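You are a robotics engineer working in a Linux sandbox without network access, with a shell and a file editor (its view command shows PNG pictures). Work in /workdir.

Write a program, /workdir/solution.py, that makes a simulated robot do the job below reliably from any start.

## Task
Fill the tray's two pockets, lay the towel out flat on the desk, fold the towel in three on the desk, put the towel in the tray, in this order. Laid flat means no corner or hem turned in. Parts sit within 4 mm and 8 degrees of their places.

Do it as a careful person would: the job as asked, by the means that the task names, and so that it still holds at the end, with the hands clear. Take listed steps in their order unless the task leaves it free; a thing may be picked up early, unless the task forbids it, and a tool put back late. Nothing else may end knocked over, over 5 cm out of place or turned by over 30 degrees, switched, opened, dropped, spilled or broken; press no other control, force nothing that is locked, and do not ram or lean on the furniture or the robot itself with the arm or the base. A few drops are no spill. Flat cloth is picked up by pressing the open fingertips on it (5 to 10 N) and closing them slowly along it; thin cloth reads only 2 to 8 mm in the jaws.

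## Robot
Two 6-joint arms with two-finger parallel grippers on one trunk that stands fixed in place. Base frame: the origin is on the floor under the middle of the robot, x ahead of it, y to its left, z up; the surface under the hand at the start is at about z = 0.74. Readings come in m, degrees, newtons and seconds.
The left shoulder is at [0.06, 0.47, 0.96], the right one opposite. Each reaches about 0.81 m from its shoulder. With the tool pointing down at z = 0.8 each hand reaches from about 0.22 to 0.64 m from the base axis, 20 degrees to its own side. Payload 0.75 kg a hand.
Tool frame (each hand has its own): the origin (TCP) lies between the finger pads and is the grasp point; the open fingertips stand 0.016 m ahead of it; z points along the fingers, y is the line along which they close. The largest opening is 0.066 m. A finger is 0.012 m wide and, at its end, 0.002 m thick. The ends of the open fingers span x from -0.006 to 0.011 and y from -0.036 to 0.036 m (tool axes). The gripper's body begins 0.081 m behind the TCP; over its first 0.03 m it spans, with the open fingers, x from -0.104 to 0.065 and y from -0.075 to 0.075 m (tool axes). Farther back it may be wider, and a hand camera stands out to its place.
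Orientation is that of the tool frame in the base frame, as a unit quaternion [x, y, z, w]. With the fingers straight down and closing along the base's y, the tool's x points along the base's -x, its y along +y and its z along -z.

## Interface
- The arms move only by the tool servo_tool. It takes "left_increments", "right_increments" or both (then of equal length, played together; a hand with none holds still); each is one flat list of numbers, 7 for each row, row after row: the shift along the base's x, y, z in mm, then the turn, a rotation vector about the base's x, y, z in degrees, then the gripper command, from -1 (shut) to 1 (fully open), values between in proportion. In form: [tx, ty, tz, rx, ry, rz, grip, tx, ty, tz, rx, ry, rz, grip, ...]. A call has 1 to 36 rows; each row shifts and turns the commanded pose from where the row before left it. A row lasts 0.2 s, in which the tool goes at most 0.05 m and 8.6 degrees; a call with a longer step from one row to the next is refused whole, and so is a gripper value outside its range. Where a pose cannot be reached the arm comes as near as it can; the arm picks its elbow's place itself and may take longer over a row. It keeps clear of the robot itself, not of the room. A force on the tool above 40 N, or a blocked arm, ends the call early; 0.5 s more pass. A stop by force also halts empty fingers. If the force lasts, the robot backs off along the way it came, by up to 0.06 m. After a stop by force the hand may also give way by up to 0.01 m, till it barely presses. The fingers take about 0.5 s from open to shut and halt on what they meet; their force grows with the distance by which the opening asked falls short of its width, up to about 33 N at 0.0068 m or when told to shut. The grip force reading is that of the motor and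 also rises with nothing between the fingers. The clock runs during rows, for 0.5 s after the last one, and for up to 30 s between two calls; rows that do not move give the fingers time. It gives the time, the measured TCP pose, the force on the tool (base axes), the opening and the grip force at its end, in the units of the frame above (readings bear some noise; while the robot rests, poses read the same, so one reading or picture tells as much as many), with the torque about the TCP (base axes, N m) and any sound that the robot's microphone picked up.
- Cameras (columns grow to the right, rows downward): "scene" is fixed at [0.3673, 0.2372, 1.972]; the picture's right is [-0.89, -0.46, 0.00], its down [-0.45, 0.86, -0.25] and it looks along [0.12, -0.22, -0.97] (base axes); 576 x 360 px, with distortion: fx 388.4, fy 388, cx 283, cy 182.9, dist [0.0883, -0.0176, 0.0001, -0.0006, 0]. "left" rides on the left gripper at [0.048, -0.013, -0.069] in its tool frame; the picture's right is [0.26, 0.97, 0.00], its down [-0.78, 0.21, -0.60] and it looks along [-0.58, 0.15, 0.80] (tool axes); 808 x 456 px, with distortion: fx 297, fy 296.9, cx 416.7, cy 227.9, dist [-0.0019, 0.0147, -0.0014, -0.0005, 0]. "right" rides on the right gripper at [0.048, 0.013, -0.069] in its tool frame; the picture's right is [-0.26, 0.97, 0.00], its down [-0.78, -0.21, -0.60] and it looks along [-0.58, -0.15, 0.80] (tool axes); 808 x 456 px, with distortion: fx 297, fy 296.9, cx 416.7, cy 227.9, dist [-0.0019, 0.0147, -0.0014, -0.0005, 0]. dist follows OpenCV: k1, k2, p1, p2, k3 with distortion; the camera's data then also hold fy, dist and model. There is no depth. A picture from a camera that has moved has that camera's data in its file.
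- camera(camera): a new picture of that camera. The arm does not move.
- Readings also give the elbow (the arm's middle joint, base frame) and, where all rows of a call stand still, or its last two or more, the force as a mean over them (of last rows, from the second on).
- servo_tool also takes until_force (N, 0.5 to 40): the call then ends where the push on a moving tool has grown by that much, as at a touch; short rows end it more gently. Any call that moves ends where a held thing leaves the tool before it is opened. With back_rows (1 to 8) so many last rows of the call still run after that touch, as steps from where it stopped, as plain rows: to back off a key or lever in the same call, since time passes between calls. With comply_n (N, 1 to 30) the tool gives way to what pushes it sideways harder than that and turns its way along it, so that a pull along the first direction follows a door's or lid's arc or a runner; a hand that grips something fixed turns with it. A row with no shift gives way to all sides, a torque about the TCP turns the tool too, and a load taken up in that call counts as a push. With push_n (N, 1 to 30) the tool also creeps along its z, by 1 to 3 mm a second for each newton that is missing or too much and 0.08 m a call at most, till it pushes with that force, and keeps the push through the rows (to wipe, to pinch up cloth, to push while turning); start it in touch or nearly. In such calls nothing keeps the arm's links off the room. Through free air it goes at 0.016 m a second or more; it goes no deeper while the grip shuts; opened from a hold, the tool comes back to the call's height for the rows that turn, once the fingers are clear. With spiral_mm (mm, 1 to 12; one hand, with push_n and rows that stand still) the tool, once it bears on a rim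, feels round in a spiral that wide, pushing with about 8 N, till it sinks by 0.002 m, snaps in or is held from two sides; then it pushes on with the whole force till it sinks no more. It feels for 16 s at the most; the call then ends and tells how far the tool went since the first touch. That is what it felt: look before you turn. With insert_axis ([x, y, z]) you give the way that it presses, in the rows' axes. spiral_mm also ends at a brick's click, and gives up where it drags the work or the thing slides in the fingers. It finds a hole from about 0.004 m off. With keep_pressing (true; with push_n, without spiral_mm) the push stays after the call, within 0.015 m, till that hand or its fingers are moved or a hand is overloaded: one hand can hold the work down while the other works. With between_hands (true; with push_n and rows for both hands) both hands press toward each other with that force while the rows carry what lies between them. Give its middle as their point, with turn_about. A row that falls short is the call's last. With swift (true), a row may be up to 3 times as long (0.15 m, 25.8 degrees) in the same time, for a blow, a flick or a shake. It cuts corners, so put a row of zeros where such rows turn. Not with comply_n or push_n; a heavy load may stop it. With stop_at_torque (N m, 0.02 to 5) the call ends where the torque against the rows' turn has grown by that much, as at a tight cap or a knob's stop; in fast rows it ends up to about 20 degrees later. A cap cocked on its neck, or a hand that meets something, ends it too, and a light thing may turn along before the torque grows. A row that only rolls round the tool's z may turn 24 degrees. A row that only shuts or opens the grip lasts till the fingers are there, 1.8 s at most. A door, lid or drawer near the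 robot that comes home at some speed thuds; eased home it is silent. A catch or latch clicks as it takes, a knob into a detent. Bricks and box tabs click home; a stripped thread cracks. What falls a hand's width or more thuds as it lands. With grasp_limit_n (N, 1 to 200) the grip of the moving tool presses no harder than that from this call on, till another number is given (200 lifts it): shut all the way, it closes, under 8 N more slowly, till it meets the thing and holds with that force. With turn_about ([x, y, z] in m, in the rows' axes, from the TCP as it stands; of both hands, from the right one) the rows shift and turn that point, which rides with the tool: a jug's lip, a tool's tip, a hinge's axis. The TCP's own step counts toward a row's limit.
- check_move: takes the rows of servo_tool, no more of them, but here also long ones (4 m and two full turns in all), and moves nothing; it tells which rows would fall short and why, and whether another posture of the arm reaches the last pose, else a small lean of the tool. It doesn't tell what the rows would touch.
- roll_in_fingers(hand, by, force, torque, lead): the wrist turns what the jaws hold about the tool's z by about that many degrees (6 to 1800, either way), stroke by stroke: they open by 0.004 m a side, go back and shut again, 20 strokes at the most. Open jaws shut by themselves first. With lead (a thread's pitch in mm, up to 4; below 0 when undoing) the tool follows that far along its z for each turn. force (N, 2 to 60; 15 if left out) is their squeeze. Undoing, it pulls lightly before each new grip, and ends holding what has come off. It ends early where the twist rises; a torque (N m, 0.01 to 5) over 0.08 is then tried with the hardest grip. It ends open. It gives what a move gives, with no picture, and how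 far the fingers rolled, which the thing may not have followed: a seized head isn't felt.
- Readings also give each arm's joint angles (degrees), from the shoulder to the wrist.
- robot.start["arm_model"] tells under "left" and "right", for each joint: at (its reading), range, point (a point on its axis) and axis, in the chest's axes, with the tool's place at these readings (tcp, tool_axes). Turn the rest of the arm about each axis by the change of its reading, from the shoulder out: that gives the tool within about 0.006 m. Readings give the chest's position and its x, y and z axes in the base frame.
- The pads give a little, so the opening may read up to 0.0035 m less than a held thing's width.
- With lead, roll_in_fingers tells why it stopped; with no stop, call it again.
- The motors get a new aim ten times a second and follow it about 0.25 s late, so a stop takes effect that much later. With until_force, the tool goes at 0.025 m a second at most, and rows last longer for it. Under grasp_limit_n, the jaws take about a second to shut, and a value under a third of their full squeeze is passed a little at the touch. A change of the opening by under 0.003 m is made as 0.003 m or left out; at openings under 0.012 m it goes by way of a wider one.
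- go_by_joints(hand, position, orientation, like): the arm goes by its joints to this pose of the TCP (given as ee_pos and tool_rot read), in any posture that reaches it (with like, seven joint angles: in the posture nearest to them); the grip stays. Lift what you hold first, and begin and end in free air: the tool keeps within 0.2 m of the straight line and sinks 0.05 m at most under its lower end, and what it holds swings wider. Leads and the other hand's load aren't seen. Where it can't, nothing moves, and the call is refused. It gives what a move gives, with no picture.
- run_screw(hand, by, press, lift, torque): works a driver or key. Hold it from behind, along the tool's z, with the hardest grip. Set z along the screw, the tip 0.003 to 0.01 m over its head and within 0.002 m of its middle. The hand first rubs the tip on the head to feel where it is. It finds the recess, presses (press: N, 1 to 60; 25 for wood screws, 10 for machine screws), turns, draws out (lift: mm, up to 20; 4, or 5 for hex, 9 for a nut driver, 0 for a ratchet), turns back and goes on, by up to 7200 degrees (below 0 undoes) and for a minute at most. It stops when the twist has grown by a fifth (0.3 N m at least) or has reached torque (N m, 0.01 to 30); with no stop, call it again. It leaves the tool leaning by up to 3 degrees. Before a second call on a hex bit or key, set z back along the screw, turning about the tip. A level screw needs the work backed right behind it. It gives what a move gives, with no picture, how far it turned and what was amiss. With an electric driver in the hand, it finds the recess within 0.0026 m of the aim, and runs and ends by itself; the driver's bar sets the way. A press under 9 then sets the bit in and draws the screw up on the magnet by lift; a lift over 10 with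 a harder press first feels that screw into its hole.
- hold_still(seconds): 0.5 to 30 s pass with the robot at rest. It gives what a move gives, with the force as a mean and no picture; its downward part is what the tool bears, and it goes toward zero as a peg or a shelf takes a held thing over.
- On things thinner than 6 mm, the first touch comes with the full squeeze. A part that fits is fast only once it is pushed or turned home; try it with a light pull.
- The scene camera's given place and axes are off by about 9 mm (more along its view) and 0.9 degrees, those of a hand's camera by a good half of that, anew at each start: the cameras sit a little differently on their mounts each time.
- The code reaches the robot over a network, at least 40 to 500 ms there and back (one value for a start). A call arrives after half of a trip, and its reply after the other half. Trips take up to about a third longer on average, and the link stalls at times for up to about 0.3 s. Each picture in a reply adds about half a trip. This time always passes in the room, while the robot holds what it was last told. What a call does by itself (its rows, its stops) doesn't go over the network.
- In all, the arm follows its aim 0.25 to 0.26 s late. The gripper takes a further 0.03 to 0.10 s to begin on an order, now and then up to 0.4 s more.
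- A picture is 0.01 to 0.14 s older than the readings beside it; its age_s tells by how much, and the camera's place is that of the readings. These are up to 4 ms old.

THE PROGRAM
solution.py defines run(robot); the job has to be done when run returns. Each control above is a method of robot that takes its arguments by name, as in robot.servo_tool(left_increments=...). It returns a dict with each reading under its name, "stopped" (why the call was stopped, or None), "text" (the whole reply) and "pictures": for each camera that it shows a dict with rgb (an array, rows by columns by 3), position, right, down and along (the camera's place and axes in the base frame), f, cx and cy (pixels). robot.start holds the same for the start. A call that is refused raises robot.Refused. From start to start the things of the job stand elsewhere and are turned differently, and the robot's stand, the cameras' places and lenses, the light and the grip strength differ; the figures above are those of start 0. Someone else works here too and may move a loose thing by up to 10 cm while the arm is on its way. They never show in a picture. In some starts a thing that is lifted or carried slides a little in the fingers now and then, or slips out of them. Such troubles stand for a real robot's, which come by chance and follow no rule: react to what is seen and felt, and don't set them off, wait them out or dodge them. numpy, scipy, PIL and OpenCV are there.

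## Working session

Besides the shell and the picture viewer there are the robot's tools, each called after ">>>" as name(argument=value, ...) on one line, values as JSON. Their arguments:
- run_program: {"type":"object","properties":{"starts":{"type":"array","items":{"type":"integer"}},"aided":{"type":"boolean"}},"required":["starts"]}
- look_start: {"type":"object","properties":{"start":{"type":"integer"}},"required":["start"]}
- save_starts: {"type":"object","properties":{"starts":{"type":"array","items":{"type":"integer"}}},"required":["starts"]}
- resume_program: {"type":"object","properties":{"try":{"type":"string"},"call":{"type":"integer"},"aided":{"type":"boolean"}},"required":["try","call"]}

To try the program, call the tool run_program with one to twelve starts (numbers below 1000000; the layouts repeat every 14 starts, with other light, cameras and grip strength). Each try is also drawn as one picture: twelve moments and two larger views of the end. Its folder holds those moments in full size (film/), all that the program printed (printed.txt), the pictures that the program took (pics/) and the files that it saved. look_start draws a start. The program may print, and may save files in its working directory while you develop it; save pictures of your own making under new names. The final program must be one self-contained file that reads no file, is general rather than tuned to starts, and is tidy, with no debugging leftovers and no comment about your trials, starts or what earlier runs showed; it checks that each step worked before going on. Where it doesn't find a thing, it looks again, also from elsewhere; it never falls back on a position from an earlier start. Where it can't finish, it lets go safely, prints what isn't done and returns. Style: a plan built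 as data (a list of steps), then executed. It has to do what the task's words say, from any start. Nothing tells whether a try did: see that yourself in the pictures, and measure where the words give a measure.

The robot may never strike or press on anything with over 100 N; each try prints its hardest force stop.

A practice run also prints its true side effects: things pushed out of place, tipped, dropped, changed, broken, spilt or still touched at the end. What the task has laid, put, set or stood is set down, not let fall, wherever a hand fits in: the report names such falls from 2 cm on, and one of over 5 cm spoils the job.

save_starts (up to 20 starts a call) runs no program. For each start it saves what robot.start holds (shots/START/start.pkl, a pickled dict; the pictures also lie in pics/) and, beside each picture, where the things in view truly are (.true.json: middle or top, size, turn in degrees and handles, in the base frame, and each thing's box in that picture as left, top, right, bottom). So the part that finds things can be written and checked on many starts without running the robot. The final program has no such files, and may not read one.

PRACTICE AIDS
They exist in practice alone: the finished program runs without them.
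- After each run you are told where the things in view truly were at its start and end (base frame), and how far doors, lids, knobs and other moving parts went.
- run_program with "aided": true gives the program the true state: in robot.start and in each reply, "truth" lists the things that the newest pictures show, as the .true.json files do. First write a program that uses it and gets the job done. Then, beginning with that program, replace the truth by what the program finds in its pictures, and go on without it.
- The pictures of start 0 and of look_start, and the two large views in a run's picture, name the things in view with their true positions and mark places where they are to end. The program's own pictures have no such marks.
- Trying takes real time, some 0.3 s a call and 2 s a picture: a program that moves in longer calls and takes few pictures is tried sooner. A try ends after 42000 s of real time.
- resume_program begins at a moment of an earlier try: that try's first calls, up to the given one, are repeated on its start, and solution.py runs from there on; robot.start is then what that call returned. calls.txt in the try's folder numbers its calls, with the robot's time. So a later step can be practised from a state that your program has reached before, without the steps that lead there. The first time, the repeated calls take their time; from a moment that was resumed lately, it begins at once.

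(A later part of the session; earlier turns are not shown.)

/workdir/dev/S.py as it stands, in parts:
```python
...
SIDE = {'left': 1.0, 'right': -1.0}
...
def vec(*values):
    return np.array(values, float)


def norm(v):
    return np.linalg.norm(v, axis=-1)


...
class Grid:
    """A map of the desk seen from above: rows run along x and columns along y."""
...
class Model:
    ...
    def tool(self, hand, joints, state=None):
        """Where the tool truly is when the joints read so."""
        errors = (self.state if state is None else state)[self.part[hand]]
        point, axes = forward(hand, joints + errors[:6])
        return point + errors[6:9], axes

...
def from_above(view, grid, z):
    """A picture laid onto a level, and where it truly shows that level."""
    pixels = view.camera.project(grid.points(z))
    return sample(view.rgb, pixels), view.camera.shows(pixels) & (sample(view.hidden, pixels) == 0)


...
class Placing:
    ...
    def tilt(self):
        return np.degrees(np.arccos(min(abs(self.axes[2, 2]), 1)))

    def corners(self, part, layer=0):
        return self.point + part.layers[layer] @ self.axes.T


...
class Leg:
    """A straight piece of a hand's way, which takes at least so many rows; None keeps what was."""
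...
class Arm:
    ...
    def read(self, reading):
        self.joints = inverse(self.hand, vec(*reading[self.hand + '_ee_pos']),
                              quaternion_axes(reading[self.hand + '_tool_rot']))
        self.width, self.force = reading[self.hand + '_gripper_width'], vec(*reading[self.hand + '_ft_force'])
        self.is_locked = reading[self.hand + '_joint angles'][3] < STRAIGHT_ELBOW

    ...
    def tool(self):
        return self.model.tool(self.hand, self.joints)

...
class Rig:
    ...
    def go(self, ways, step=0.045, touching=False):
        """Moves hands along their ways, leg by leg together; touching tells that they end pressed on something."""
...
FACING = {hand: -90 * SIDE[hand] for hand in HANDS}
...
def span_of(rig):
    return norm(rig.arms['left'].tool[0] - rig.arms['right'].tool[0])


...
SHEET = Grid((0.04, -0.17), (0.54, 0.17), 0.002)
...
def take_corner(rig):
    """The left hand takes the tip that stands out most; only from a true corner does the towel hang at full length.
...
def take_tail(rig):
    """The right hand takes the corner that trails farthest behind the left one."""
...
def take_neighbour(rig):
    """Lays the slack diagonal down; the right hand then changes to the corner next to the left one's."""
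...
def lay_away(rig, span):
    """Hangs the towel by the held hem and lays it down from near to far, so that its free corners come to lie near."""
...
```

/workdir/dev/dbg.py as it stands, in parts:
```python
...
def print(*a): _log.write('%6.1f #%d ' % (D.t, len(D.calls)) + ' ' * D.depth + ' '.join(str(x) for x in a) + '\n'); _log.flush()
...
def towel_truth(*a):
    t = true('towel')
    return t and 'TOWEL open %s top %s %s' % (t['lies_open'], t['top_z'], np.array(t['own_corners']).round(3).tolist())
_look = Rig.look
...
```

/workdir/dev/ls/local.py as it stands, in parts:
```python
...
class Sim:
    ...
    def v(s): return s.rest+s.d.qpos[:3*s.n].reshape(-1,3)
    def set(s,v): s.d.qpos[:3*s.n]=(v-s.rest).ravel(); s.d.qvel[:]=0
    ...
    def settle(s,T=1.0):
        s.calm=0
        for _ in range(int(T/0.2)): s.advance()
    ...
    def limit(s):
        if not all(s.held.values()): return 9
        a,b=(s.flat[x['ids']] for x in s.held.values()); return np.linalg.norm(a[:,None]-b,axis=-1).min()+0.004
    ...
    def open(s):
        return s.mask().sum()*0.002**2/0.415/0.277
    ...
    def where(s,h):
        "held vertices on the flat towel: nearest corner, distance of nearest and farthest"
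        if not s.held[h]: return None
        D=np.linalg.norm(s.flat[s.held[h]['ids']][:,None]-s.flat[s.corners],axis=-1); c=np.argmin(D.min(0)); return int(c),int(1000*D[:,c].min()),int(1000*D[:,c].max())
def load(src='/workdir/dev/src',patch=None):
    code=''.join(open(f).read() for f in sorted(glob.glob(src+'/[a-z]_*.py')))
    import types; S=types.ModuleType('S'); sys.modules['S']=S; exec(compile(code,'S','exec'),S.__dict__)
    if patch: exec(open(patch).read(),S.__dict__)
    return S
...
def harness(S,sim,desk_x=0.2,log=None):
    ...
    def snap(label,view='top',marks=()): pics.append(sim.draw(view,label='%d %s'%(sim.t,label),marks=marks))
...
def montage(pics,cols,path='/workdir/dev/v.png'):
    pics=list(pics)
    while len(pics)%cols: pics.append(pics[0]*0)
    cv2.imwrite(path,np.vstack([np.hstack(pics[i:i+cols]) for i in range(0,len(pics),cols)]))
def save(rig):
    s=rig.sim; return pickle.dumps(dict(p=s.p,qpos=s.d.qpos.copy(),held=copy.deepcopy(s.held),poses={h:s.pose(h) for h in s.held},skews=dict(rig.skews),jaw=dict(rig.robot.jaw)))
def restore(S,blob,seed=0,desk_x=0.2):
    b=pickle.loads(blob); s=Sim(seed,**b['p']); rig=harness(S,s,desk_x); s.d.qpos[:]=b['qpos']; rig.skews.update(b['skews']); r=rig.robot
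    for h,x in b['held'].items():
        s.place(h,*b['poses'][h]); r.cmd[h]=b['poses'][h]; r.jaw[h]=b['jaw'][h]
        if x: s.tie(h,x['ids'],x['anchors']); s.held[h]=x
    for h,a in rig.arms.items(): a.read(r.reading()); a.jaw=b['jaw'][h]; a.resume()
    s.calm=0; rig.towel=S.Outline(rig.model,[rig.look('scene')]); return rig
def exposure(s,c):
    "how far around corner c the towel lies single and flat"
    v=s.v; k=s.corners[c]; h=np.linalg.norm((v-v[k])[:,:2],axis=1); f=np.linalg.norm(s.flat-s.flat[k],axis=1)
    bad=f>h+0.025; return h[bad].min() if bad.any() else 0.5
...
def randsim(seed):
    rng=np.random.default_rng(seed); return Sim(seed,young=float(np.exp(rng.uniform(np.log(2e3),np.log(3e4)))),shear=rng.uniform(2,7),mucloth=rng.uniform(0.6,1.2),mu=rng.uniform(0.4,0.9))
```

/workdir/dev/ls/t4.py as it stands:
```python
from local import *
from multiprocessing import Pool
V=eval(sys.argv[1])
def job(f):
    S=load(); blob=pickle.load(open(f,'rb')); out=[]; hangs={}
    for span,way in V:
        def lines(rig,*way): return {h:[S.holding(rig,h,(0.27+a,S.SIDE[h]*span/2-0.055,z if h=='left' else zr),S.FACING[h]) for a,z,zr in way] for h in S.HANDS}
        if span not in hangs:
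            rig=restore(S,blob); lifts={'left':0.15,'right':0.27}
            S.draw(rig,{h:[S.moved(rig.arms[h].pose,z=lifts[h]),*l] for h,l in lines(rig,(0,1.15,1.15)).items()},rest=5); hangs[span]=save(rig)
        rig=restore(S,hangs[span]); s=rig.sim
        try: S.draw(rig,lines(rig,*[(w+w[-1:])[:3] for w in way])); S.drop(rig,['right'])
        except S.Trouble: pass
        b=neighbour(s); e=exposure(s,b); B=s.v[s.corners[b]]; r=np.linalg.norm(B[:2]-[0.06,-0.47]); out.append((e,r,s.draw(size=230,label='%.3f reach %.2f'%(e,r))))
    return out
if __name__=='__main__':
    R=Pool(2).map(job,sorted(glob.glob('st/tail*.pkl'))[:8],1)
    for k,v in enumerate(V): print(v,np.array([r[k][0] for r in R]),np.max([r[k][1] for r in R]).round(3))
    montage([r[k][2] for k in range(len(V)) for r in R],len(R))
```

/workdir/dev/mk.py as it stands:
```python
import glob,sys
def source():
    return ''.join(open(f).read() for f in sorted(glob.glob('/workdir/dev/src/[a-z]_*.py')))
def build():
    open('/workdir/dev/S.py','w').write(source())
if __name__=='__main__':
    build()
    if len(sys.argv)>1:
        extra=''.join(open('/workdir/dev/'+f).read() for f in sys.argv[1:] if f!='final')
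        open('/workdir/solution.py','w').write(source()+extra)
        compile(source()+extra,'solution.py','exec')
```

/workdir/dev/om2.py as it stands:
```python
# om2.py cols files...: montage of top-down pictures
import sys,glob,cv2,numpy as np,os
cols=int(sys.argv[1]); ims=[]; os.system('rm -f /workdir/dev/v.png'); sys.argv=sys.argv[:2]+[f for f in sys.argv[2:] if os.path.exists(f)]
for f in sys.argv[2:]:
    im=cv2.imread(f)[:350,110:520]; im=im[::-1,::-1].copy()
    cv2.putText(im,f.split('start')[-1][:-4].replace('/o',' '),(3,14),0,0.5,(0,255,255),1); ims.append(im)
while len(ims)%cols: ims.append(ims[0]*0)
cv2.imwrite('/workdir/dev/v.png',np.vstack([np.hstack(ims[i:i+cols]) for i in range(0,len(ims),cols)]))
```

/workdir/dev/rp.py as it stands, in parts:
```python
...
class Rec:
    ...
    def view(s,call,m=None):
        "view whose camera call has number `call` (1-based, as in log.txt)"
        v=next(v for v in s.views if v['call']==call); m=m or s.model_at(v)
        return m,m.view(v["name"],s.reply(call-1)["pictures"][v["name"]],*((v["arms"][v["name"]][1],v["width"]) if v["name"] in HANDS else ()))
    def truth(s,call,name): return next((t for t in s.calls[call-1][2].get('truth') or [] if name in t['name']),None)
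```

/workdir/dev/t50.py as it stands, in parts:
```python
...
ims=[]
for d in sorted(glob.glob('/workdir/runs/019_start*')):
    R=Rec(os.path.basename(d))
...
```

```bash
cd /workdir && ls dev/ls; cat dev/ls/local.py; cat dev/ls/t5.py
```

```text
MUJOCO_LOG.TXT
cloth.py
local.py
mkdiag.py
out
st
t0.py
t1.py
t2.py
t3.py
t4.py
t5.log
t5.py
# runs the program's towel steps on my own cloth model (ideal pinches, perfect arms, top-down masks)
import sys,os,glob,pickle,time,warnings,copy
os.environ['OMP_NUM_THREADS']=os.environ['OPENBLAS_NUM_THREADS']='1'
import numpy as np,cv2,mujoco
from scipy.spatial.transform import Rotation,Slerp
sys.path.insert(0,'/workdir/dev/ls'); import cloth
cv2.setNumThreads(1); mujoco.set_mju_user_warning(lambda m:None); warnings.filterwarnings('ignore')
np.set_printoptions(precision=3,suppress=True,linewidth=200)
PARAMS=dict(nx=19,ny=13,young=8e3,shear=3,dt=0.002,mu=0.6,mucloth=1.0,its=80,drag=1.5)
class Sim:
    def __init__(s,seed=0,**kw):
        s.p=dict(PARAMS,**kw); s.m=mujoco.MjModel.from_xml_string(cloth.xml(**s.p)); s.d=mujoco.MjData(s.m); mujoco.mj_forward(s.m,s.d)
        s.nx,s.ny=s.p['nx'],s.p['ny']; s.n=s.nx*s.ny; s.rest=s.d.flexvert_xpos[:s.n].copy(); s.flat=s.rest[:,:2]-s.rest[:,:2].min(0)
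        s.tri=s.m.flex_elem[:3*s.m.flex_elemnum[0]].reshape(-1,3).copy(); s.rng=np.random.default_rng(seed)
        s.held={'left':None,'right':None}; s.t=0.0; s.active=0.0; s.corners=[0,s.ny-1,s.n-1,s.n-s.ny]; s.calm=0
    @property
    def v(s): return s.rest+s.d.qpos[:3*s.n].reshape(-1,3)
    def set(s,v): s.d.qpos[:3*s.n]=(v-s.rest).ravel(); s.d.qvel[:]=0
    def mid(s,h): return 0 if h=='left' else 1
    def place(s,h,p,R): s.d.mocap_pos[s.mid(h)]=p; s.d.mocap_quat[s.mid(h)]=np.roll(Rotation.from_matrix(R).as_quat(),1)
    def pose(s,h): return s.d.mocap_pos[s.mid(h)].copy(),Rotation.from_quat(np.roll(s.d.mocap_quat[s.mid(h)],-1)).as_matrix()
    def tie(s,h,ids,anchors):
        for k in range(16):
            e=s.m.equality(h+str(k)).id; s.d.eq_active[e]=k<len(ids)
            if k<len(ids): s.m.eq_obj1id[e]=s.m.flex_vertbodyid[ids[k]]; s.m.eq_data[e,:3]=0; s.m.eq_data[e,3:6]=anchors[k]
        s.held[h]=dict(ids=np.array(ids),anchors=np.array(anchors)) if len(ids) else None
    def advance(s,goals={},T=0.2,anchors={}):
        s.t+=T
        if not any(s.held.values()) and s.calm>=2:
            for h,(p,R) in goals.items(): s.place(h,p,R)
            return
        starts={h:s.pose(h) for h in goals}
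        still=not anchors and all(not s.held[h] or (np.linalg.norm(p-starts[h][0])<2e-4 and np.abs(R-starts[h][1]).max()<2e-3) for h,(p,R) in goals.items())
        if still and s.calm>=2:
            for h,(p,R) in goals.items(): s.place(h,p,R)
            return
        s.active+=T; n=int(round(T/s.p['dt'])); f=np.arange(1,n+1)/n; v0=s.v
        P={h:starts[h][0]+f[:,None]*(p-starts[h][0]) for h,(p,R) in goals.items()}
        Q={h:np.roll(Slerp([0,1],Rotation.from_matrix([starts[h][1],R]))(f).as_quat(),1,axis=1) for h,(p,R) in goals.items()}
        A={h:(s.m.equality(h+'0').id,s.held[h]['anchors'].copy(),a) for h,a in anchors.items()}
        for k in range(n):
            for h in goals: s.d.mocap_pos[s.mid(h)]=P[h][k]; s.d.mocap_quat[s.mid(h)]=Q[h][k]
            for h,(e,a,b) in A.items(): s.m.eq_data[e:e+len(a),3:6]=a+f[k]*(b-a)
            mujoco.mj_step(s.m,s.d)
        for h,a in anchors.items(): s.held[h]['anchors']=a
        s.calm=s.calm+1 if still and np.abs(s.v-v0).max()<0.002 else 0
    def settle(s,T=1.0):
        s.calm=0
        for _ in range(int(T/0.2)): s.advance()
    def catch(s,h,opening,noise=0.003):
        p,R=s.pose(h); p=p+np.r_[s.rng.normal(0,noise,2),0]; v=s.v
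        tip=p+R@[0.005,0,0.0155]; ey=R[:2,1]/np.linalg.norm(R[:2,1]); ex=np.array([ey[1],-ey[0]])
        a,b=(v[:,:2]-tip[:2])@ex,(v[:,:2]-tip[:2])@ey
        ok=(np.abs(a)<0.0135)&(np.abs(b)<opening/2+0.002)&(v[:,2]<0.8)
        ids=np.flatnonzero(ok)
        if not len(ids): return False
        if s.rng.random()<0.3:      # only the upper layers
            top=ids[np.argmax(v[ids,2])]; ids=ids[(np.linalg.norm(s.flat[ids]-s.flat[top],axis=1)<0.06)|(v[ids,2]>v[top,2]-0.008)]
        ids=ids[np.argsort(-v[ids,2])][:16]; local=(v[ids]-s.pose(h)[0])@R
        s.tie(h,ids,local); s.calm=0
        goal=local.copy(); bb=b[ids]; goal[:,1]=0.16*bb
        lo,hi=bb.min(),bb.max(); rise=np.minimum(bb-lo,hi-bb) if len(ids)>1 else 0*bb
        layer=v[ids,2]-0.743
        goal[:,2]=0.011-0.8*rise-0.6*layer; goal[:,1]+=np.sign(bb)*0.2*layer; goal[:,0]=0.005+a[ids]*np.sign(R[:2,0]@ex)
        s.held[h]['first']=local; return goal
    def limit(s):
        if not all(s.held.values()): return 9
        a,b=(s.flat[x['ids']] for x in s.held.values()); return np.linalg.norm(a[:,None]-b,axis=-1).min()+0.004
    def heap(s,at,yaw):
        "like the starts: lifted near the middle and let down with a twist"
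        R=Rotation.from_euler('z',yaw,degrees=True).as_matrix(); c=s.rest.mean(0); v=(s.rest-c)@R.T+[*at,0.743]; s.set(v)
        k=np.argmin(np.linalg.norm(s.flat-np.array([0.415,0.277])*(0.5+s.rng.uniform(-0.15,0.15,2)),axis=1)); p=v[k]
        s.place('left',p,np.eye(3)); ids=[k,k+1,k+s.ny]; s.tie('left',ids,v[ids]-p); s.calm=0
        s.advance({'left':(p+[0,0,0.3],np.eye(3))},0.8); s.advance({},0.3)
        s.advance({'left':(p+[*s.rng.normal(0,0.02,2),0.05],Rotation.from_euler('z',s.rng.uniform(-120,120),degrees=True).as_matrix())},1.0); s.tie('left',[],[]); s.settle(0.6)
    def rosette(s,at,yaw):
        "hung from a point off the middle, let down with its lowest corner trailing, and wound in; that corner then points along yaw"
        u=s.rng.uniform; sy=s.rng.choice([-1,1]); v=s.rest.copy(); k=np.argmin(np.linalg.norm(s.flat-[0.2075+u(0.04,0.07),0.1385+sy*u(0.02,0.05)],axis=1)); p=v[k].copy()
        A=s.corners[0 if sy>0 else 1]; out=(p-v[A])/np.linalg.norm(p-v[A]); s.set(v); s.place('left',p,np.eye(3)); s.tie('left',[k],[[0,0,0]]); s.calm=0; I=np.eye(3)
        s.advance({'left':(p+[0,0,0.33],I)},1.0); s.advance({},0.4); s.advance({'left':(p+0.12*out+[0,0,0.2],I)},0.6); a0=u(0,6.3); sw=s.rng.choice([-1,1])
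        for i in range(1,9): s.advance({'left':(p+0.12*out+[0.045*np.cos(a0+sw*i)*(1-i/9),0.045*np.sin(a0+sw*i)*(1-i/9),0.2-0.021*i],I)},0.15)
        s.tie('left',[],[]); s.settle(0.8); v=s.v; m=v.mean(0)*[1,1,0]; a=v[s.corners]-m; a=a[np.argmax(np.linalg.norm(a[:,:2],axis=1))]
        s.set((v-m)@Rotation.from_euler('z',np.radians(yaw)-np.arctan2(a[1],a[0])).as_matrix().T+[*at,0]); s.settle(0.4)
    def open(s):
        return s.mask().sum()*0.002**2/0.415/0.277
    def mask(s,low=(0.13,-0.56),shape=(386,561)):
        im=np.zeros(shape,np.uint8); px=np.round(16*((s.v[:,:2]-low)/0.002)[:,::-1]).astype(np.int32)
        for t in s.tri: cv2.fillConvexPoly(im,px[t],1,8,4)
        return im
    def draw(s,view='top',size=300,label='',marks=()):
        v=s.v
        if view=='top': uv=np.c_[0.5-v[:,1],0.88-v[:,0]]*size/0.8; depth=v[:,2]; f=lambda p:np.array([0.5-p[1],0.88-p[0]])*size/0.8
        elif view=='front': uv=np.c_[0.4-v[:,1],1.36-v[:,2]]*size/0.8; depth=-v[:,0]; f=lambda p:np.array([0.4-p[1],1.36-p[2]])*size/0.8
        else: uv=np.c_[v[:,0]-0.1,1.36-v[:,2]]*size/0.8; depth=-v[:,1]; f=lambda p:np.array([p[0]-0.1,1.36-p[2]])*size/0.8
        im=np.full((int(size*0.87),size,3),(70,140,190),np.uint8); px=np.round(16*uv).astype(np.int32)
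        N=np.cross(v[s.tri[:,1]]-v[s.tri[:,0]],v[s.tri[:,2]]-v[s.tri[:,0]]); N/=np.linalg.norm(N,axis=1)[:,None]+1e-12
        eye={'top':[0,0,1],'front':[-1,0,0],'side':[0,-1,0]}[view]; sg=np.sign(N@eye); sh=0.55+0.45*np.clip(sg*(N@(0.8*np.array(eye)+[0.3,0.35,0.3])),0,1)
        i,j=np.divmod(np.arange(s.n),s.ny)
        for k in np.argsort(depth[s.tri].mean(1)):
            t=s.tri[k]; col=np.array((150,170,60) if sg[k]>0 else (170,130,70))*sh[k]; cv2.fillConvexPoly(im,px[t],col.tolist(),16,4)
            for a,b in ((0,1),(1,2),(2,0)):
                a,b=t[a],t[b]
                if i[a]==i[b] and i[a] in (0,s.nx-1): cv2.line(im,px[a],px[b],(0,255,255),1,16,4)
                if j[a]==j[b] and j[a] in (0,s.ny-1): cv2.line(im,px[a],px[b],(255,255,255),1,16,4)
        for c in s.corners: cv2.circle(im,px[c],40,(0,0,255),-1,16,4)
        for h in s.held:
            if s.held[h]: cv2.circle(im,np.round(16*f(s.pose(h)[0])).astype(int),80,(0,0,0),2,16,4)
        for p in marks: cv2.circle(im,np.round(16*f(p)).astype(int),70,(255,0,255),1,16,4)
        cv2.putText(im,label,(2,11),0,0.4,(0,0,0),1,16); return im
    def where(s,h):
        "held vertices on the flat towel: nearest corner, distance of nearest and farthest"
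        if not s.held[h]: return None
        D=np.linalg.norm(s.flat[s.held[h]['ids']][:,None]-s.flat[s.corners],axis=-1); c=np.argmin(D.min(0)); return int(c),int(1000*D[:,c].min()),int(1000*D[:,c].max())
def load(src='/workdir/dev/src',patch=None):
    code=''.join(open(f).read() for f in sorted(glob.glob(src+'/[a-z]_*.py')))
    import types; S=types.ModuleType('S'); sys.modules['S']=S; exec(compile(code,'S','exec'),S.__dict__)
    if patch: exec(open(patch).read(),S.__dict__)
    return S
START=pickle.load(open('/workdir/shots/0/start.pkl','rb'))
def harness(S,sim,desk_x=0.2,log=None):
    S.JOINT_PLAY=np.zeros(6); pics=[]; lines=[]
    def say(*a): lines.append('%5.0f '%sim.t+' '.join(map(str,a)))
    class Robot:
        class Refused(Exception): pass
        start=START
        def __init__(r):
            r.cmd={h:(np.array(START[h+'_ee_pos'],float),S.quaternion_axes(START[h+'_tool_rot'])) for h in S.HANDS}; r.jaw=dict.fromkeys(S.HANDS,0.066)
            for h in S.HANDS: sim.place(h,*r.cmd[h])
        def reading(r,stopped=None):
            o=dict(stopped=stopped,time=sim.t)
            for h in S.HANDS:
                p,R=sim.pose(h); o.update({h+'_ee_pos':p,h+'_tool_rot':Rotation.from_matrix(R).as_quat(),h+'_gripper_width':max(r.jaw[h],0.005 if sim.held[h] else 0),h+'_ft_force':[0,0,14],h+'_joint angles':[0,0,0,60,0,60,0]})
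            return o
        def actual(r):
            g=dict(r.cmd); d=g['left'][0]-g['right'][0]; over=np.linalg.norm(d)-sim.limit()
            if over>0: g={h:(p-S.SIDE[h]*over/2*d/np.linalg.norm(d),R) for h,(p,R) in g.items()}
            return g,over
        def servo_tool(r,swift=False,**kw):
            rows={k[:-11]:np.reshape(v,(-1,7)) for k,v in kw.items() if k.endswith('_increments')}
            for k in range(len(next(iter(rows.values())))):
                for h,x in rows.items():
                    p,R=r.cmd[h]; r.cmd[h]=(p+x[k,:3]/1000,S.turn(*x[k,3:6])@R); r.jaw[h]=(x[k,6]+1)/2*0.066
                    if r.jaw[h]>0.02 and sim.held[h]: sim.tie(h,[],[]); sim.calm=0
                g,over=r.actual(); sim.advance(g)
                if over>0.07: r.cmd=g; say('FORCE STOP'); return r.reading('force')
            sim.advance({},0.2); sim.advance({},0.2); sim.t+=0.5
            return r.reading()
        def hold_still(r,seconds): sim.settle(seconds); return r.reading()
    robot=Robot(); rig=S.Rig(robot)
    rig.model.assume('desk',[desk_x+0.2975,0.01,0.2975,0.495]); rig.model.assume('tray',[desk_x+0.2435,-0.335,0])
    class Cam:
        place=np.array([0.5,0,30.0])
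        def project(c,pts): return ((pts[...,:2]-S.MAP.low)/0.002)[...,::-1]
    class View:
        camera=Cam(); hidden=0
        def __init__(w,name): w.name=name; w.ev=2*cv2.dilate(sim.mask(S.MAP.low,S.MAP.xy.shape[:2]),np.ones((2,2),np.uint8)).astype(np.float32)-1
    rig.look=View; S.towel_evidence=lambda w:w.ev; rig.towel=S.Outline(rig.model,[View('scene')])
    def press(rig,pinches):
        rig.go({h:S.Leg(p.pose,p.opening) for h,p in pinches.items()}); sim.t+=3
    def shut(rig,pinches):
        snap('pinch '+stack[-1] if stack else '',marks=[p.pose[:3]+np.r_[p.slide,0] for p in pinches.values()])
        goals={h:sim.catch(h,p.opening) for h,p in pinches.items()}
        if any(g is False for g in goals.values()):
            for h in pinches: sim.tie(h,[],[])
            say('missed'); rig.go({h:S.moved(p.pose,z=0.06) for h,p in pinches.items()}); return False
        sim.advance({h:(sim.pose(h)[0]+np.r_[p.slide,0],sim.pose(h)[1]) for h,p in pinches.items()},0.6,goals)
        for h in pinches: robot.cmd[h]=sim.pose(h); robot.jaw[h]=0; rig.arms[h].read(robot.reading()); rig.arms[h].jaw=0; rig.arms[h].resume()
        rig.go({h:S.Leg(S.moved(rig.arms[h].pose,z=0.045),0.0,rows=2) for h in pinches}); rig.skews.update({h:p.skew for h,p in pinches.items()}); sim.t+=2
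        say('  holds',sim.where('left'),sim.where('right'),'limit %.3f'%sim.limit()); return True
    real=S.__dict__.setdefault('_release',S.release)
    def release(rig,sweeps):
        A={}
        for h,dr in sweeps.items():
            x=sim.held[h]
            if x and 'first' in x:
                p,R=sim.pose(h); ids=x['ids']; u=np.r_[S.unit(np.array(dr,float)),0]; w=sim.v[ids].copy()
                inner=np.argmax(np.abs(x['first'][:,1]-x['first'][np.argmin(np.linalg.norm(sim.flat[ids][:,None]-sim.flat[sim.corners],axis=-1).min(1)),1]))
                out=np.abs(x['first'][:,1]-x['first'][inner,1]); w=w+out[:,None]*u*0.9; w[:,2]=sim.v[ids,2].min()-0.004; A[h]=(w-p)@R
        if A: sim.advance({},0.4,A)
        real(rig,sweeps)
    S.press,S.shut_on_cloth,S.release=press,shut,release
    stack=[]
    def snap(label,view='top',marks=()): pics.append(sim.draw(view,label='%d %s'%(sim.t,label),marks=marks))
    rig.snap,rig.say,rig.pics,rig.lines,rig.stack,rig.sim=snap,say,pics,lines,stack,sim
    return rig
def montage(pics,cols,path='/workdir/dev/v.png'):
    pics=list(pics)
    while len(pics)%cols: pics.append(pics[0]*0)
    cv2.imwrite(path,np.vstack([np.hstack(pics[i:i+cols]) for i in range(0,len(pics),cols)]))
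def save(rig):
    s=rig.sim; return pickle.dumps(dict(p=s.p,qpos=s.d.qpos.copy(),held=copy.deepcopy(s.held),poses={h:s.pose(h) for h in s.held},skews=dict(rig.skews),jaw=dict(rig.robot.jaw)))
def restore(S,blob,seed=0,desk_x=0.2):
    b=pickle.loads(blob); s=Sim(seed,**b['p']); rig=harness(S,s,desk_x); s.d.qpos[:]=b['qpos']; rig.skews.update(b['skews']); r=rig.robot
    for h,x in b['held'].items():
        s.place(h,*b['poses'][h]); r.cmd[h]=b['poses'][h]; r.jaw[h]=b['jaw'][h]
        if x: s.tie(h,x['ids'],x['anchors']); s.held[h]=x
    for h,a in rig.arms.items(): a.read(r.reading()); a.jaw=b['jaw'][h]; a.resume()
    s.calm=0; rig.towel=S.Outline(rig.model,[rig.look('scene')]); return rig
def exposure(s,c):
    "how far around corner c the towel lies single and flat"
    v=s.v; k=s.corners[c]; h=np.linalg.norm((v-v[k])[:,:2],axis=1); f=np.linalg.norm(s.flat-s.flat[k],axis=1)
    bad=f>h+0.025; return h[bad].min() if bad.any() else 0.5
def neighbour(s,h='left'):
    return {0:1,1:0,2:3,3:2}[s.where(h)[0]]

def randsim(seed):
    rng=np.random.default_rng(seed); return Sim(seed,young=float(np.exp(rng.uniform(np.log(2e3),np.log(3e4)))),shear=rng.uniform(2,7),mucloth=rng.uniform(0.6,1.2),mu=rng.uniform(0.4,0.9))
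# whole unfolding loop
from local import *
from multiprocessing import Pool
def job(seed):
    S=load(patch=sys.argv[2] if len(sys.argv)>2 else None)
    t=time.time(); sim=randsim(seed); sim.rosette((0.54,0.31),-10-seed*17%50)
    rig=harness(S,sim,desk_x=(0.15,0.2,0.25)[seed%3]); S.Rig=lambda r:rig; S.PLAN[:]=[s for s in S.PLAN if s.action.__name__ in('take_corner','take_tail','take_neighbour','spread','flatten')]
    S.print=rig.say; seq=[]
    def wrapf(f):
        def g(rig,*a):
            if sim.t>500: raise Over
            rig.stack.append(f.__name__); seq.append(f.__name__[5] if f.__name__[:4]=='take' else f.__name__[4].upper() if f.__name__[:3]=='lay' else f.__name__[0]); rig.say('>',f.__name__)
            try: return f(rig,*a)
            except S.Trouble: rig.snap('FAIL '+f.__name__); seq.append('! '); raise
            finally: rig.stack.pop()
        return g
    for s in S.PLAN: s.action=wrapf(s.action)
    for n in ('haul','lay_away','lay_toward'): setattr(S,n,wrapf(getattr(S,n)))
    try: S.run(None)
    except Over: rig.say('OVER')
    ok='Done' in rig.lines[-1]; rig.snap('end')
    open('out/%d.txt'%seed,'w').write('\n'.join(rig.lines)+'\n'); montage([cv2.resize(p,None,fx=0.7,fy=0.7,interpolation=3) for p in rig.pics],8,'out/%d.png'%seed)
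    print(seed,'OK ' if ok else 'BAD','t %.0f open %.2f'%(sim.t,sim.open()),''.join(seq),'real %.0f'%(time.time()-t),flush=True); return ok,sim.t
if __name__=='__main__':
    os.makedirs('out',exist_ok=True); r=np.array(Pool(2).map(job,eval(sys.argv[1]),1)); print('ok',r[:,0].mean(),'mean t',r[:,1].mean())
```

```bash
cd /workdir && f=""; for s in 103 105 106 107 108 109 110 111; do f="$f $(ls runs/020_start$s/o*take_neighbour.png | sed -n 1p) $(ls runs/020_start$s/o*flatten.png | head -1)"; done; f="$f $(ls runs/020_start112/o*take_neighbour.png | sed -n 1p) $(ls runs/020_start112/o*flatten.png | head -1)";  python3 dev/om2.py 6 $f && python3 -c "
import cv2; im=cv2.imread('/workdir/dev/v.png'); cv2.imwrite('/workdir/dev/v.png',cv2.resize(im,None,fx=0.8,fy=0.8,interpolation=cv2.INTER_AREA))"
```

```text
(no output)
```

View /workdir/dev/v.png

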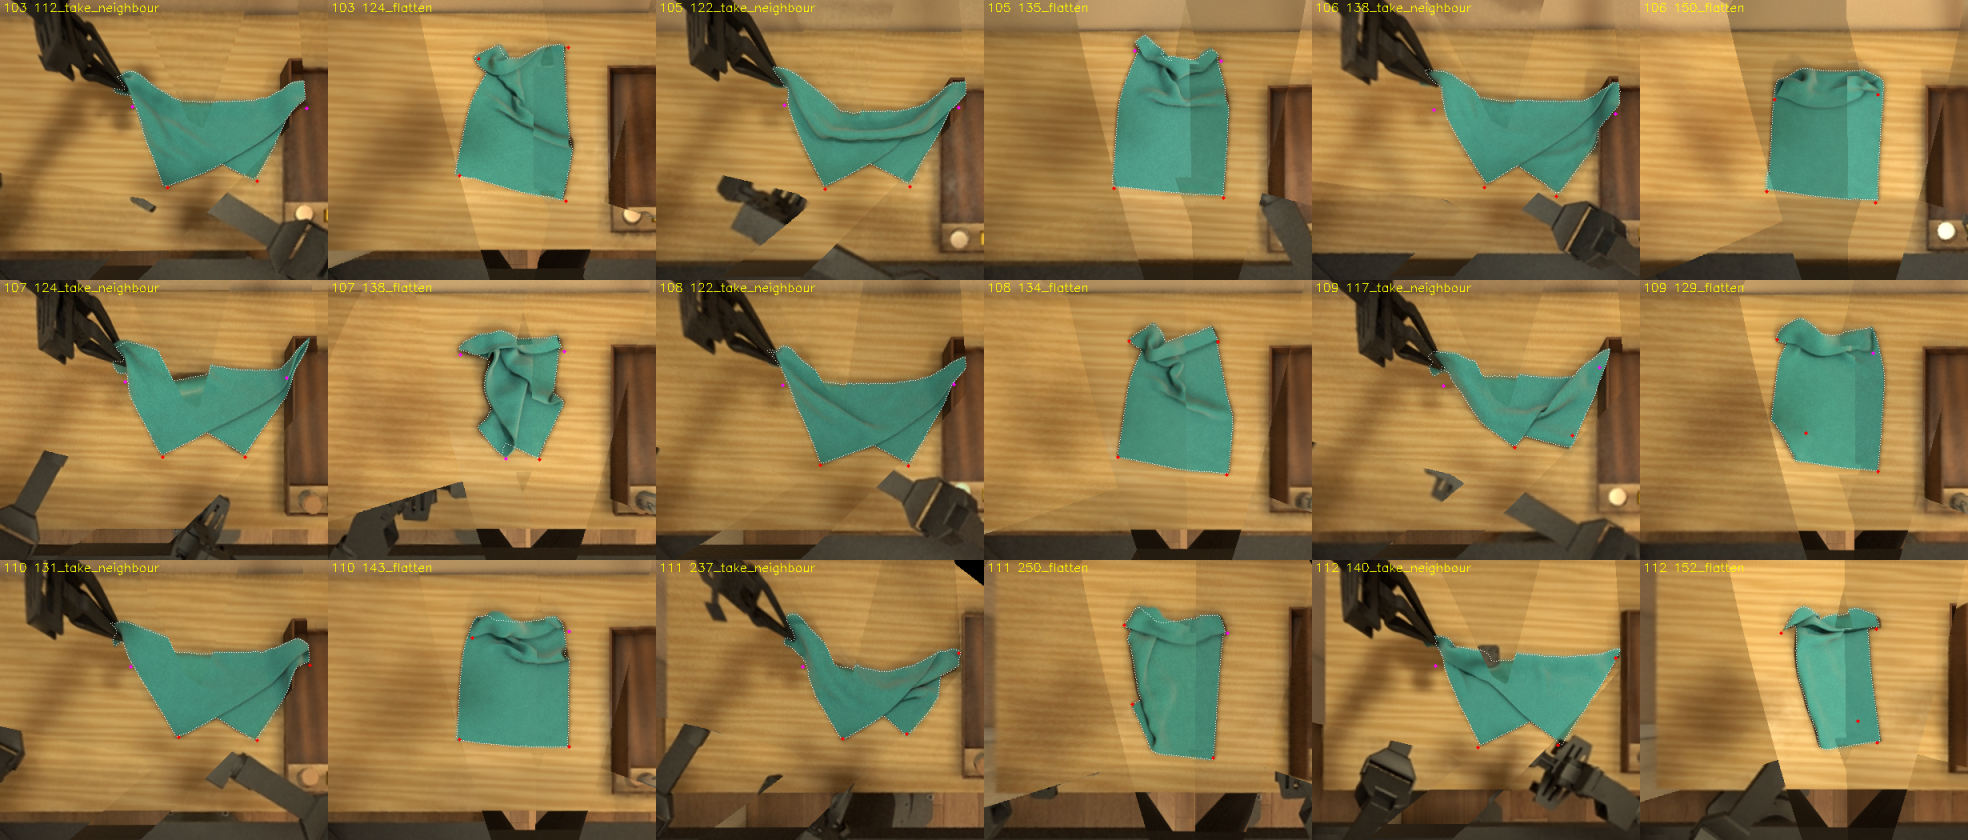

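```bash
cd /workdir/dev/ls && mkdir -p sb && cat > t6.py <<'EOF'
# states with A in the left hand and B in the right one
from local import *
from multiprocessing import Pool
def job(seed):
    S=load(); t=time.time(); sim=randsim(seed//2); sim.rng=np.random.default_rng(seed)
    # flat towel with corner A pointing to the right and ahead
    c=sim.rest.mean(0); A=sim.corners[seed%2]; a=sim.rest[A]-c
    R=Rotation.from_euler('z',np.radians(-40)-np.arctan2(a[1],a[0])).as_matrix(); sim.set((sim.rest-c)@R.T+[0.42,0.3,0.743]); sim.settle(0.4)
    rig=harness(S,sim,desk_x=0.2); S.print=rig.say
    S.silhouette=lambda rig,hand: S.SHEET.xy[...,0]<rig.arms[hand].tool[0][2]-sim.v[:,2].min()
    try:
        rig.let_go_at=sim.v[A,:2]+3*(np.array([0.42,0.3])-sim.v[A,:2])*0.6
        S.take_corner(rig); S.take_tail(rig)
        g=S.grasp
        def grasp(rig,*a):
            open('sb/d%d.pkl'%seed,'wb').write(save(rig)); return g(rig,*a)
        S.grasp=grasp; S.take_neighbour(rig)
        open('sb/%d.pkl'%seed,'wb').write(save(rig))
        print(seed,sim.where('left'),sim.where('right'),'limit %.3f span %.3f'%(sim.limit(),S.span_of(rig)),rig.skews,'real %.0f'%(time.time()-t),flush=True)
    except S.Trouble as e: print(seed,e); rig.snap('fail')
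    return rig.pics[-1]
if __name__=='__main__':
    montage(Pool(2).map(job,eval(sys.argv[1]),1),6)
EOF
timeout 570 python3 t6.py "range(12)"
```

```text
0 (0, 23, 46) (1, 32, 46) limit 0.212 span 0.188 {'left': -25, 'right': 0} real 28
1 (1, 23, 46) (0, 23, 46) limit 0.189 span 0.189 {'left': 5, 'right': -15} real 32
2 (0, 23, 46) (1, 23, 46) limit 0.212 span 0.197 {'left': -25, 'right': -15} real 26
3 the towel offers no hold where one is needed
4 (0, 23, 46) (1, 23, 46) limit 0.212 span 0.189 {'left': -25, 'right': 0} real 32
5 the towel offers no hold where one is needed
6 (0, 23, 46) (1, 32, 46) limit 0.212 span 0.195 {'left': -25, 'right': -5} real 28
7 (1, 23, 46) (0, 23, 51) limit 0.212 span 0.195 {'left': 5, 'right': -25} real 30
8 (0, 23, 51) (1, 23, 51) limit 0.235 span 0.157 {'left': -25, 'right': -35} real 28
9 (1, 23, 46) (0, 32, 46) limit 0.189 span 0.189 {'left': 5, 'right': 0} real 30
10 (0, 23, 51) (1, 23, 51) limit 0.212 span 0.162 {'left': -25, 'right': -25} real 27
11 (1, 23, 46) (0, 23, 51) limit 0.189 span 0.189 {'left': 5, 'right': -10} real 25
```

View /workdir/dev/v.png

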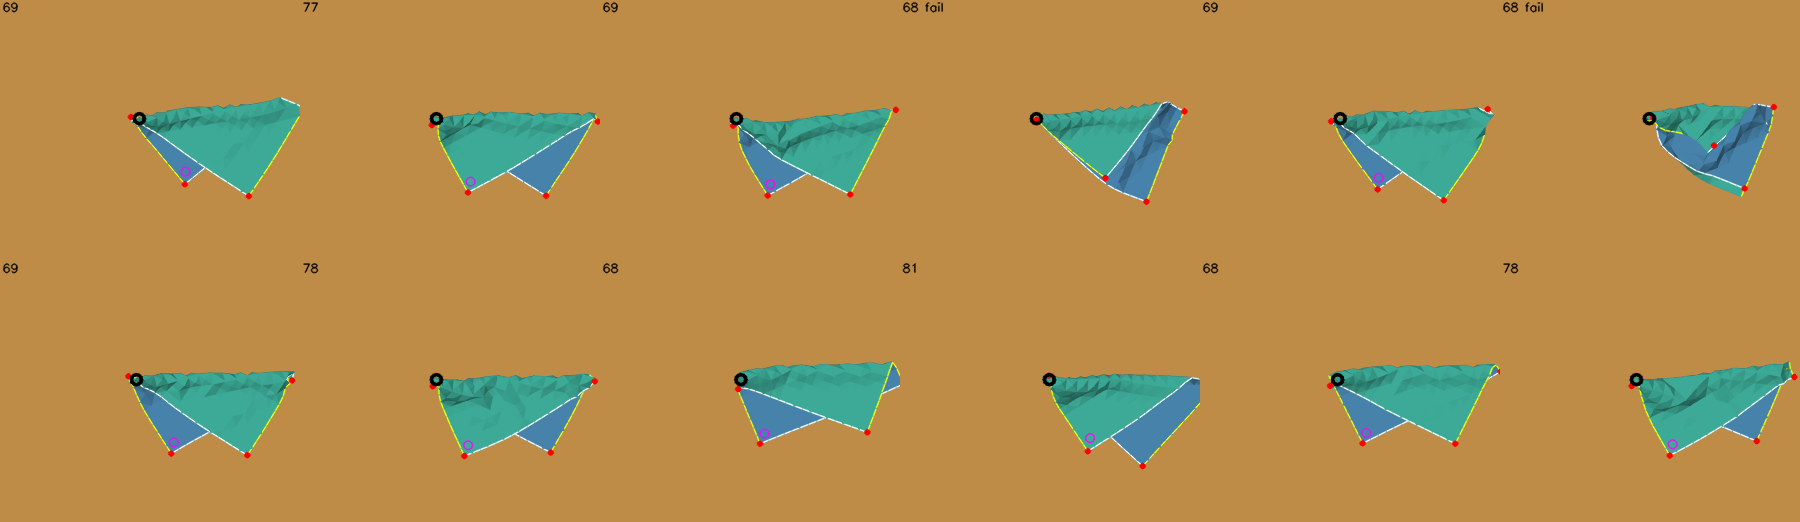

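```bash
cd /workdir/dev/ls && cat > t7.py <<'EOF'
from local import *
from multiprocessing import Pool
def job(a):
    seed,(yl,yr,slack)=a
    S=load(); rig=restore(S,open('sb/%d.pkl'%seed,'rb').read(),seed); sim=rig.sim; vec=S.vec
    S.FACING=dict(left=yl-rig.skews['left']*(yl!=-90),right=yr-rig.skews['right']*(yr!=90))
    S.facing=lambda hand,point,tilt=(0,0): vec(*point,S.FACING[hand],tilt[0],tilt[1]-15*S.SIDE[hand])
    span=sim.limit()-slack
    def stretch(rig): rig.go({h:S.Leg(rows=2) for h in S.HANDS}); rig.snap('hang','front'); return span
    S.stretch=stretch
    S.lay_away(rig,span); sim.settle(0.4)
    held=[w for w in (0,1)]; free=[2,3]; w=np.linalg.norm(sim.v[sim.corners[2]]-sim.v[sim.corners[3]])
    e=[min(exposure(sim,c),0.2) for c in free]
    rig.snap('s%d %s w%.0f o%.2f'%(seed,a[1],1000*w,sim.open()))
    return w,sim.open(),rig.pics[-2][40:220,90:210],rig.pics[-1][:,75:255]
if __name__=='__main__':
    seeds=eval(sys.argv[1]); V=eval(sys.argv[2]); r=Pool(2).map(job,[(s,v) for v in V for s in seeds],1); n=len(seeds)
    for k,v in enumerate(V): print(v,' '.join('%3.0f/%.2f'%(1000*x[0],x[1]) for x in r[k*n:k*n+n]))
    montage([x[3] for x in r],n)
EOF
time timeout 575 python3 t7.py "[0,2,4,6,8,10,1,7,9,11]" "[(-90,90,0.04),(-90,90,0.005),(0,0,0.04),(0,0,0.005),(80,0,0.04),(80,0,0.005)]"
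```

```text
(-90, 90, 0.04)  92/0.57  84/0.52  88/0.54 106/0.57 119/0.73  86/0.63 277/0.94 258/0.74 277/1.01 277/0.81
(-90, 90, 0.005)  90/0.62 139/0.50  80/0.47 122/0.59 113/0.80 229/0.79 277/0.95 277/0.96 277/0.84 277/1.01
(0, 0, 0.04)  69/0.67  73/0.69 147/0.68 126/0.70 104/0.63 103/0.66 277/1.01 215/0.84 277/1.01 277/0.84
(0, 0, 0.005)  83/0.73 103/0.74 168/0.71 143/0.74 277/0.84 158/0.78 277/1.01 277/0.88 277/1.01 277/0.84
(80, 0, 0.04)  93/0.65 113/0.76 168/0.72 122/0.83 277/1.01 188/0.65 186/0.84 232/0.90 186/0.84 277/0.84
(80, 0, 0.005) 110/0.82 139/0.82 263/0.78 142/0.83 277/0.84 277/0.84 277/1.01 277/0.90 277/1.01 277/1.01
real	4m56.895s
user	9m45.083s
sys	0m0.963s
```

View /workdir/dev/v.png

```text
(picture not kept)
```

```bash
cd /workdir && cat > dev/t52.py <<'EOF'
from rp import *
# collect lay-downs: views and truth
out=[]
for d in sorted(glob.glob('/workdir/runs/019_start*')+glob.glob('/workdir/runs/020_start*')):
    R=Rec(os.path.basename(d))
    vs=[v for v in R.views if v['stack'][-1:]==['take_neighbour']]
    for h,a,b in zip(vs,vs[1:],vs[2:]):
        if h['name']=='scene' and a['name']=='right' and b['name']=='scene' and b['call']==a['call']+1:
            m,va=R.view(a['call']); m,vb=R.view(b['call'],m); held=a['arms']['left'][0]
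            def named(t,p):
                C=np.array(t['own_corners']); k=np.argmin(norm(C[:,:2]-p[:2])); nb={0:1,1:0,2:3,3:2}[k]; return C[[k,nb,(k+2)%4,(nb+2)%4]]
            C=named(R.truth(b['call'],'towel'),held); H=named(R.truth(h['call'],'towel'),h['arms']['left'][0])
            out.append(dict(name='%s %d'%(d.split('start')[1],b['call']),run=os.path.basename(d),hang_call=h['call'],call=b['call'],held=held,C=C,H=H))
            G=Grid((0.25,-0.3),(0.7,0.25),0.002); out[-1]['ims']=[from_above(v,G,0.745)[0].clip(0,255).astype(np.uint8) for v in (va,vb)]
pickle.dump(out,open('/tmp/lay.pkl','wb'))
for o in out: print(o['name'],'%.0f'%(1000*(o['H'][1,0]-o['H'][3,0])),end=' | ')
ims=[]
for o in out[::2]:
    im=o['ims'][1][::-1,::-1,::-1].copy(); cv2.putText(im,o['name']+' %.0f'%(1000*(o['H'][1,0]-o['H'][3,0])),(3,14),0,0.5,(0,255,255),1); ims.append(im)
while len(ims)%7: ims.append(ims[0]*0)
cv2.imwrite('/workdir/dev/v.png',np.vstack([np.hstack(ims[i:i+7]) for i in range(0,len(ims),7)]))
EOF
cd dev && python3 t52.py
```

```text
81 127 39 | 82 230 0 | 82 286 25 | 83 149 -22 | 84 172 -27 | 84 228 -31 | 85 122 -4 | 87 157 -22 | 88 174 -36 | 89 138 -45 | 89 257 32 | 93 146 15 | 94 147 37 | 94 235 25 | 94 291 53 | 97 147 -32 | 97 218 40 | 97 316 -3 | 98 146 -33 | 98 279 -87 | 101 127 -66 | 101 172 2 | 101 217 -38 | 101 261 47 | 101 305 0 | 101 350 7 | 102 126 -22 | 102 170 48 | 102 214 88 | 102 258 88 | 102 303 16 | 102 350 55 | 103 112 -19 | 104 117 -34 | 104 169 25 | 104 215 23 | 104 260 68 | 104 305 58 | 104 352 4 | 105 122 23 | 106 138 -39 | 107 124 -31 | 107 170 -46 | 108 122 34 | 109 117 -114 | 110 131 -9 | 111 237 -58 | 111 282 30 | 111 421 45 | 112 140 -35 | 112 194 -31 | 112 239 34 | 112 283 -47 | 112 327 0 | 112 372 -60 | 
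```

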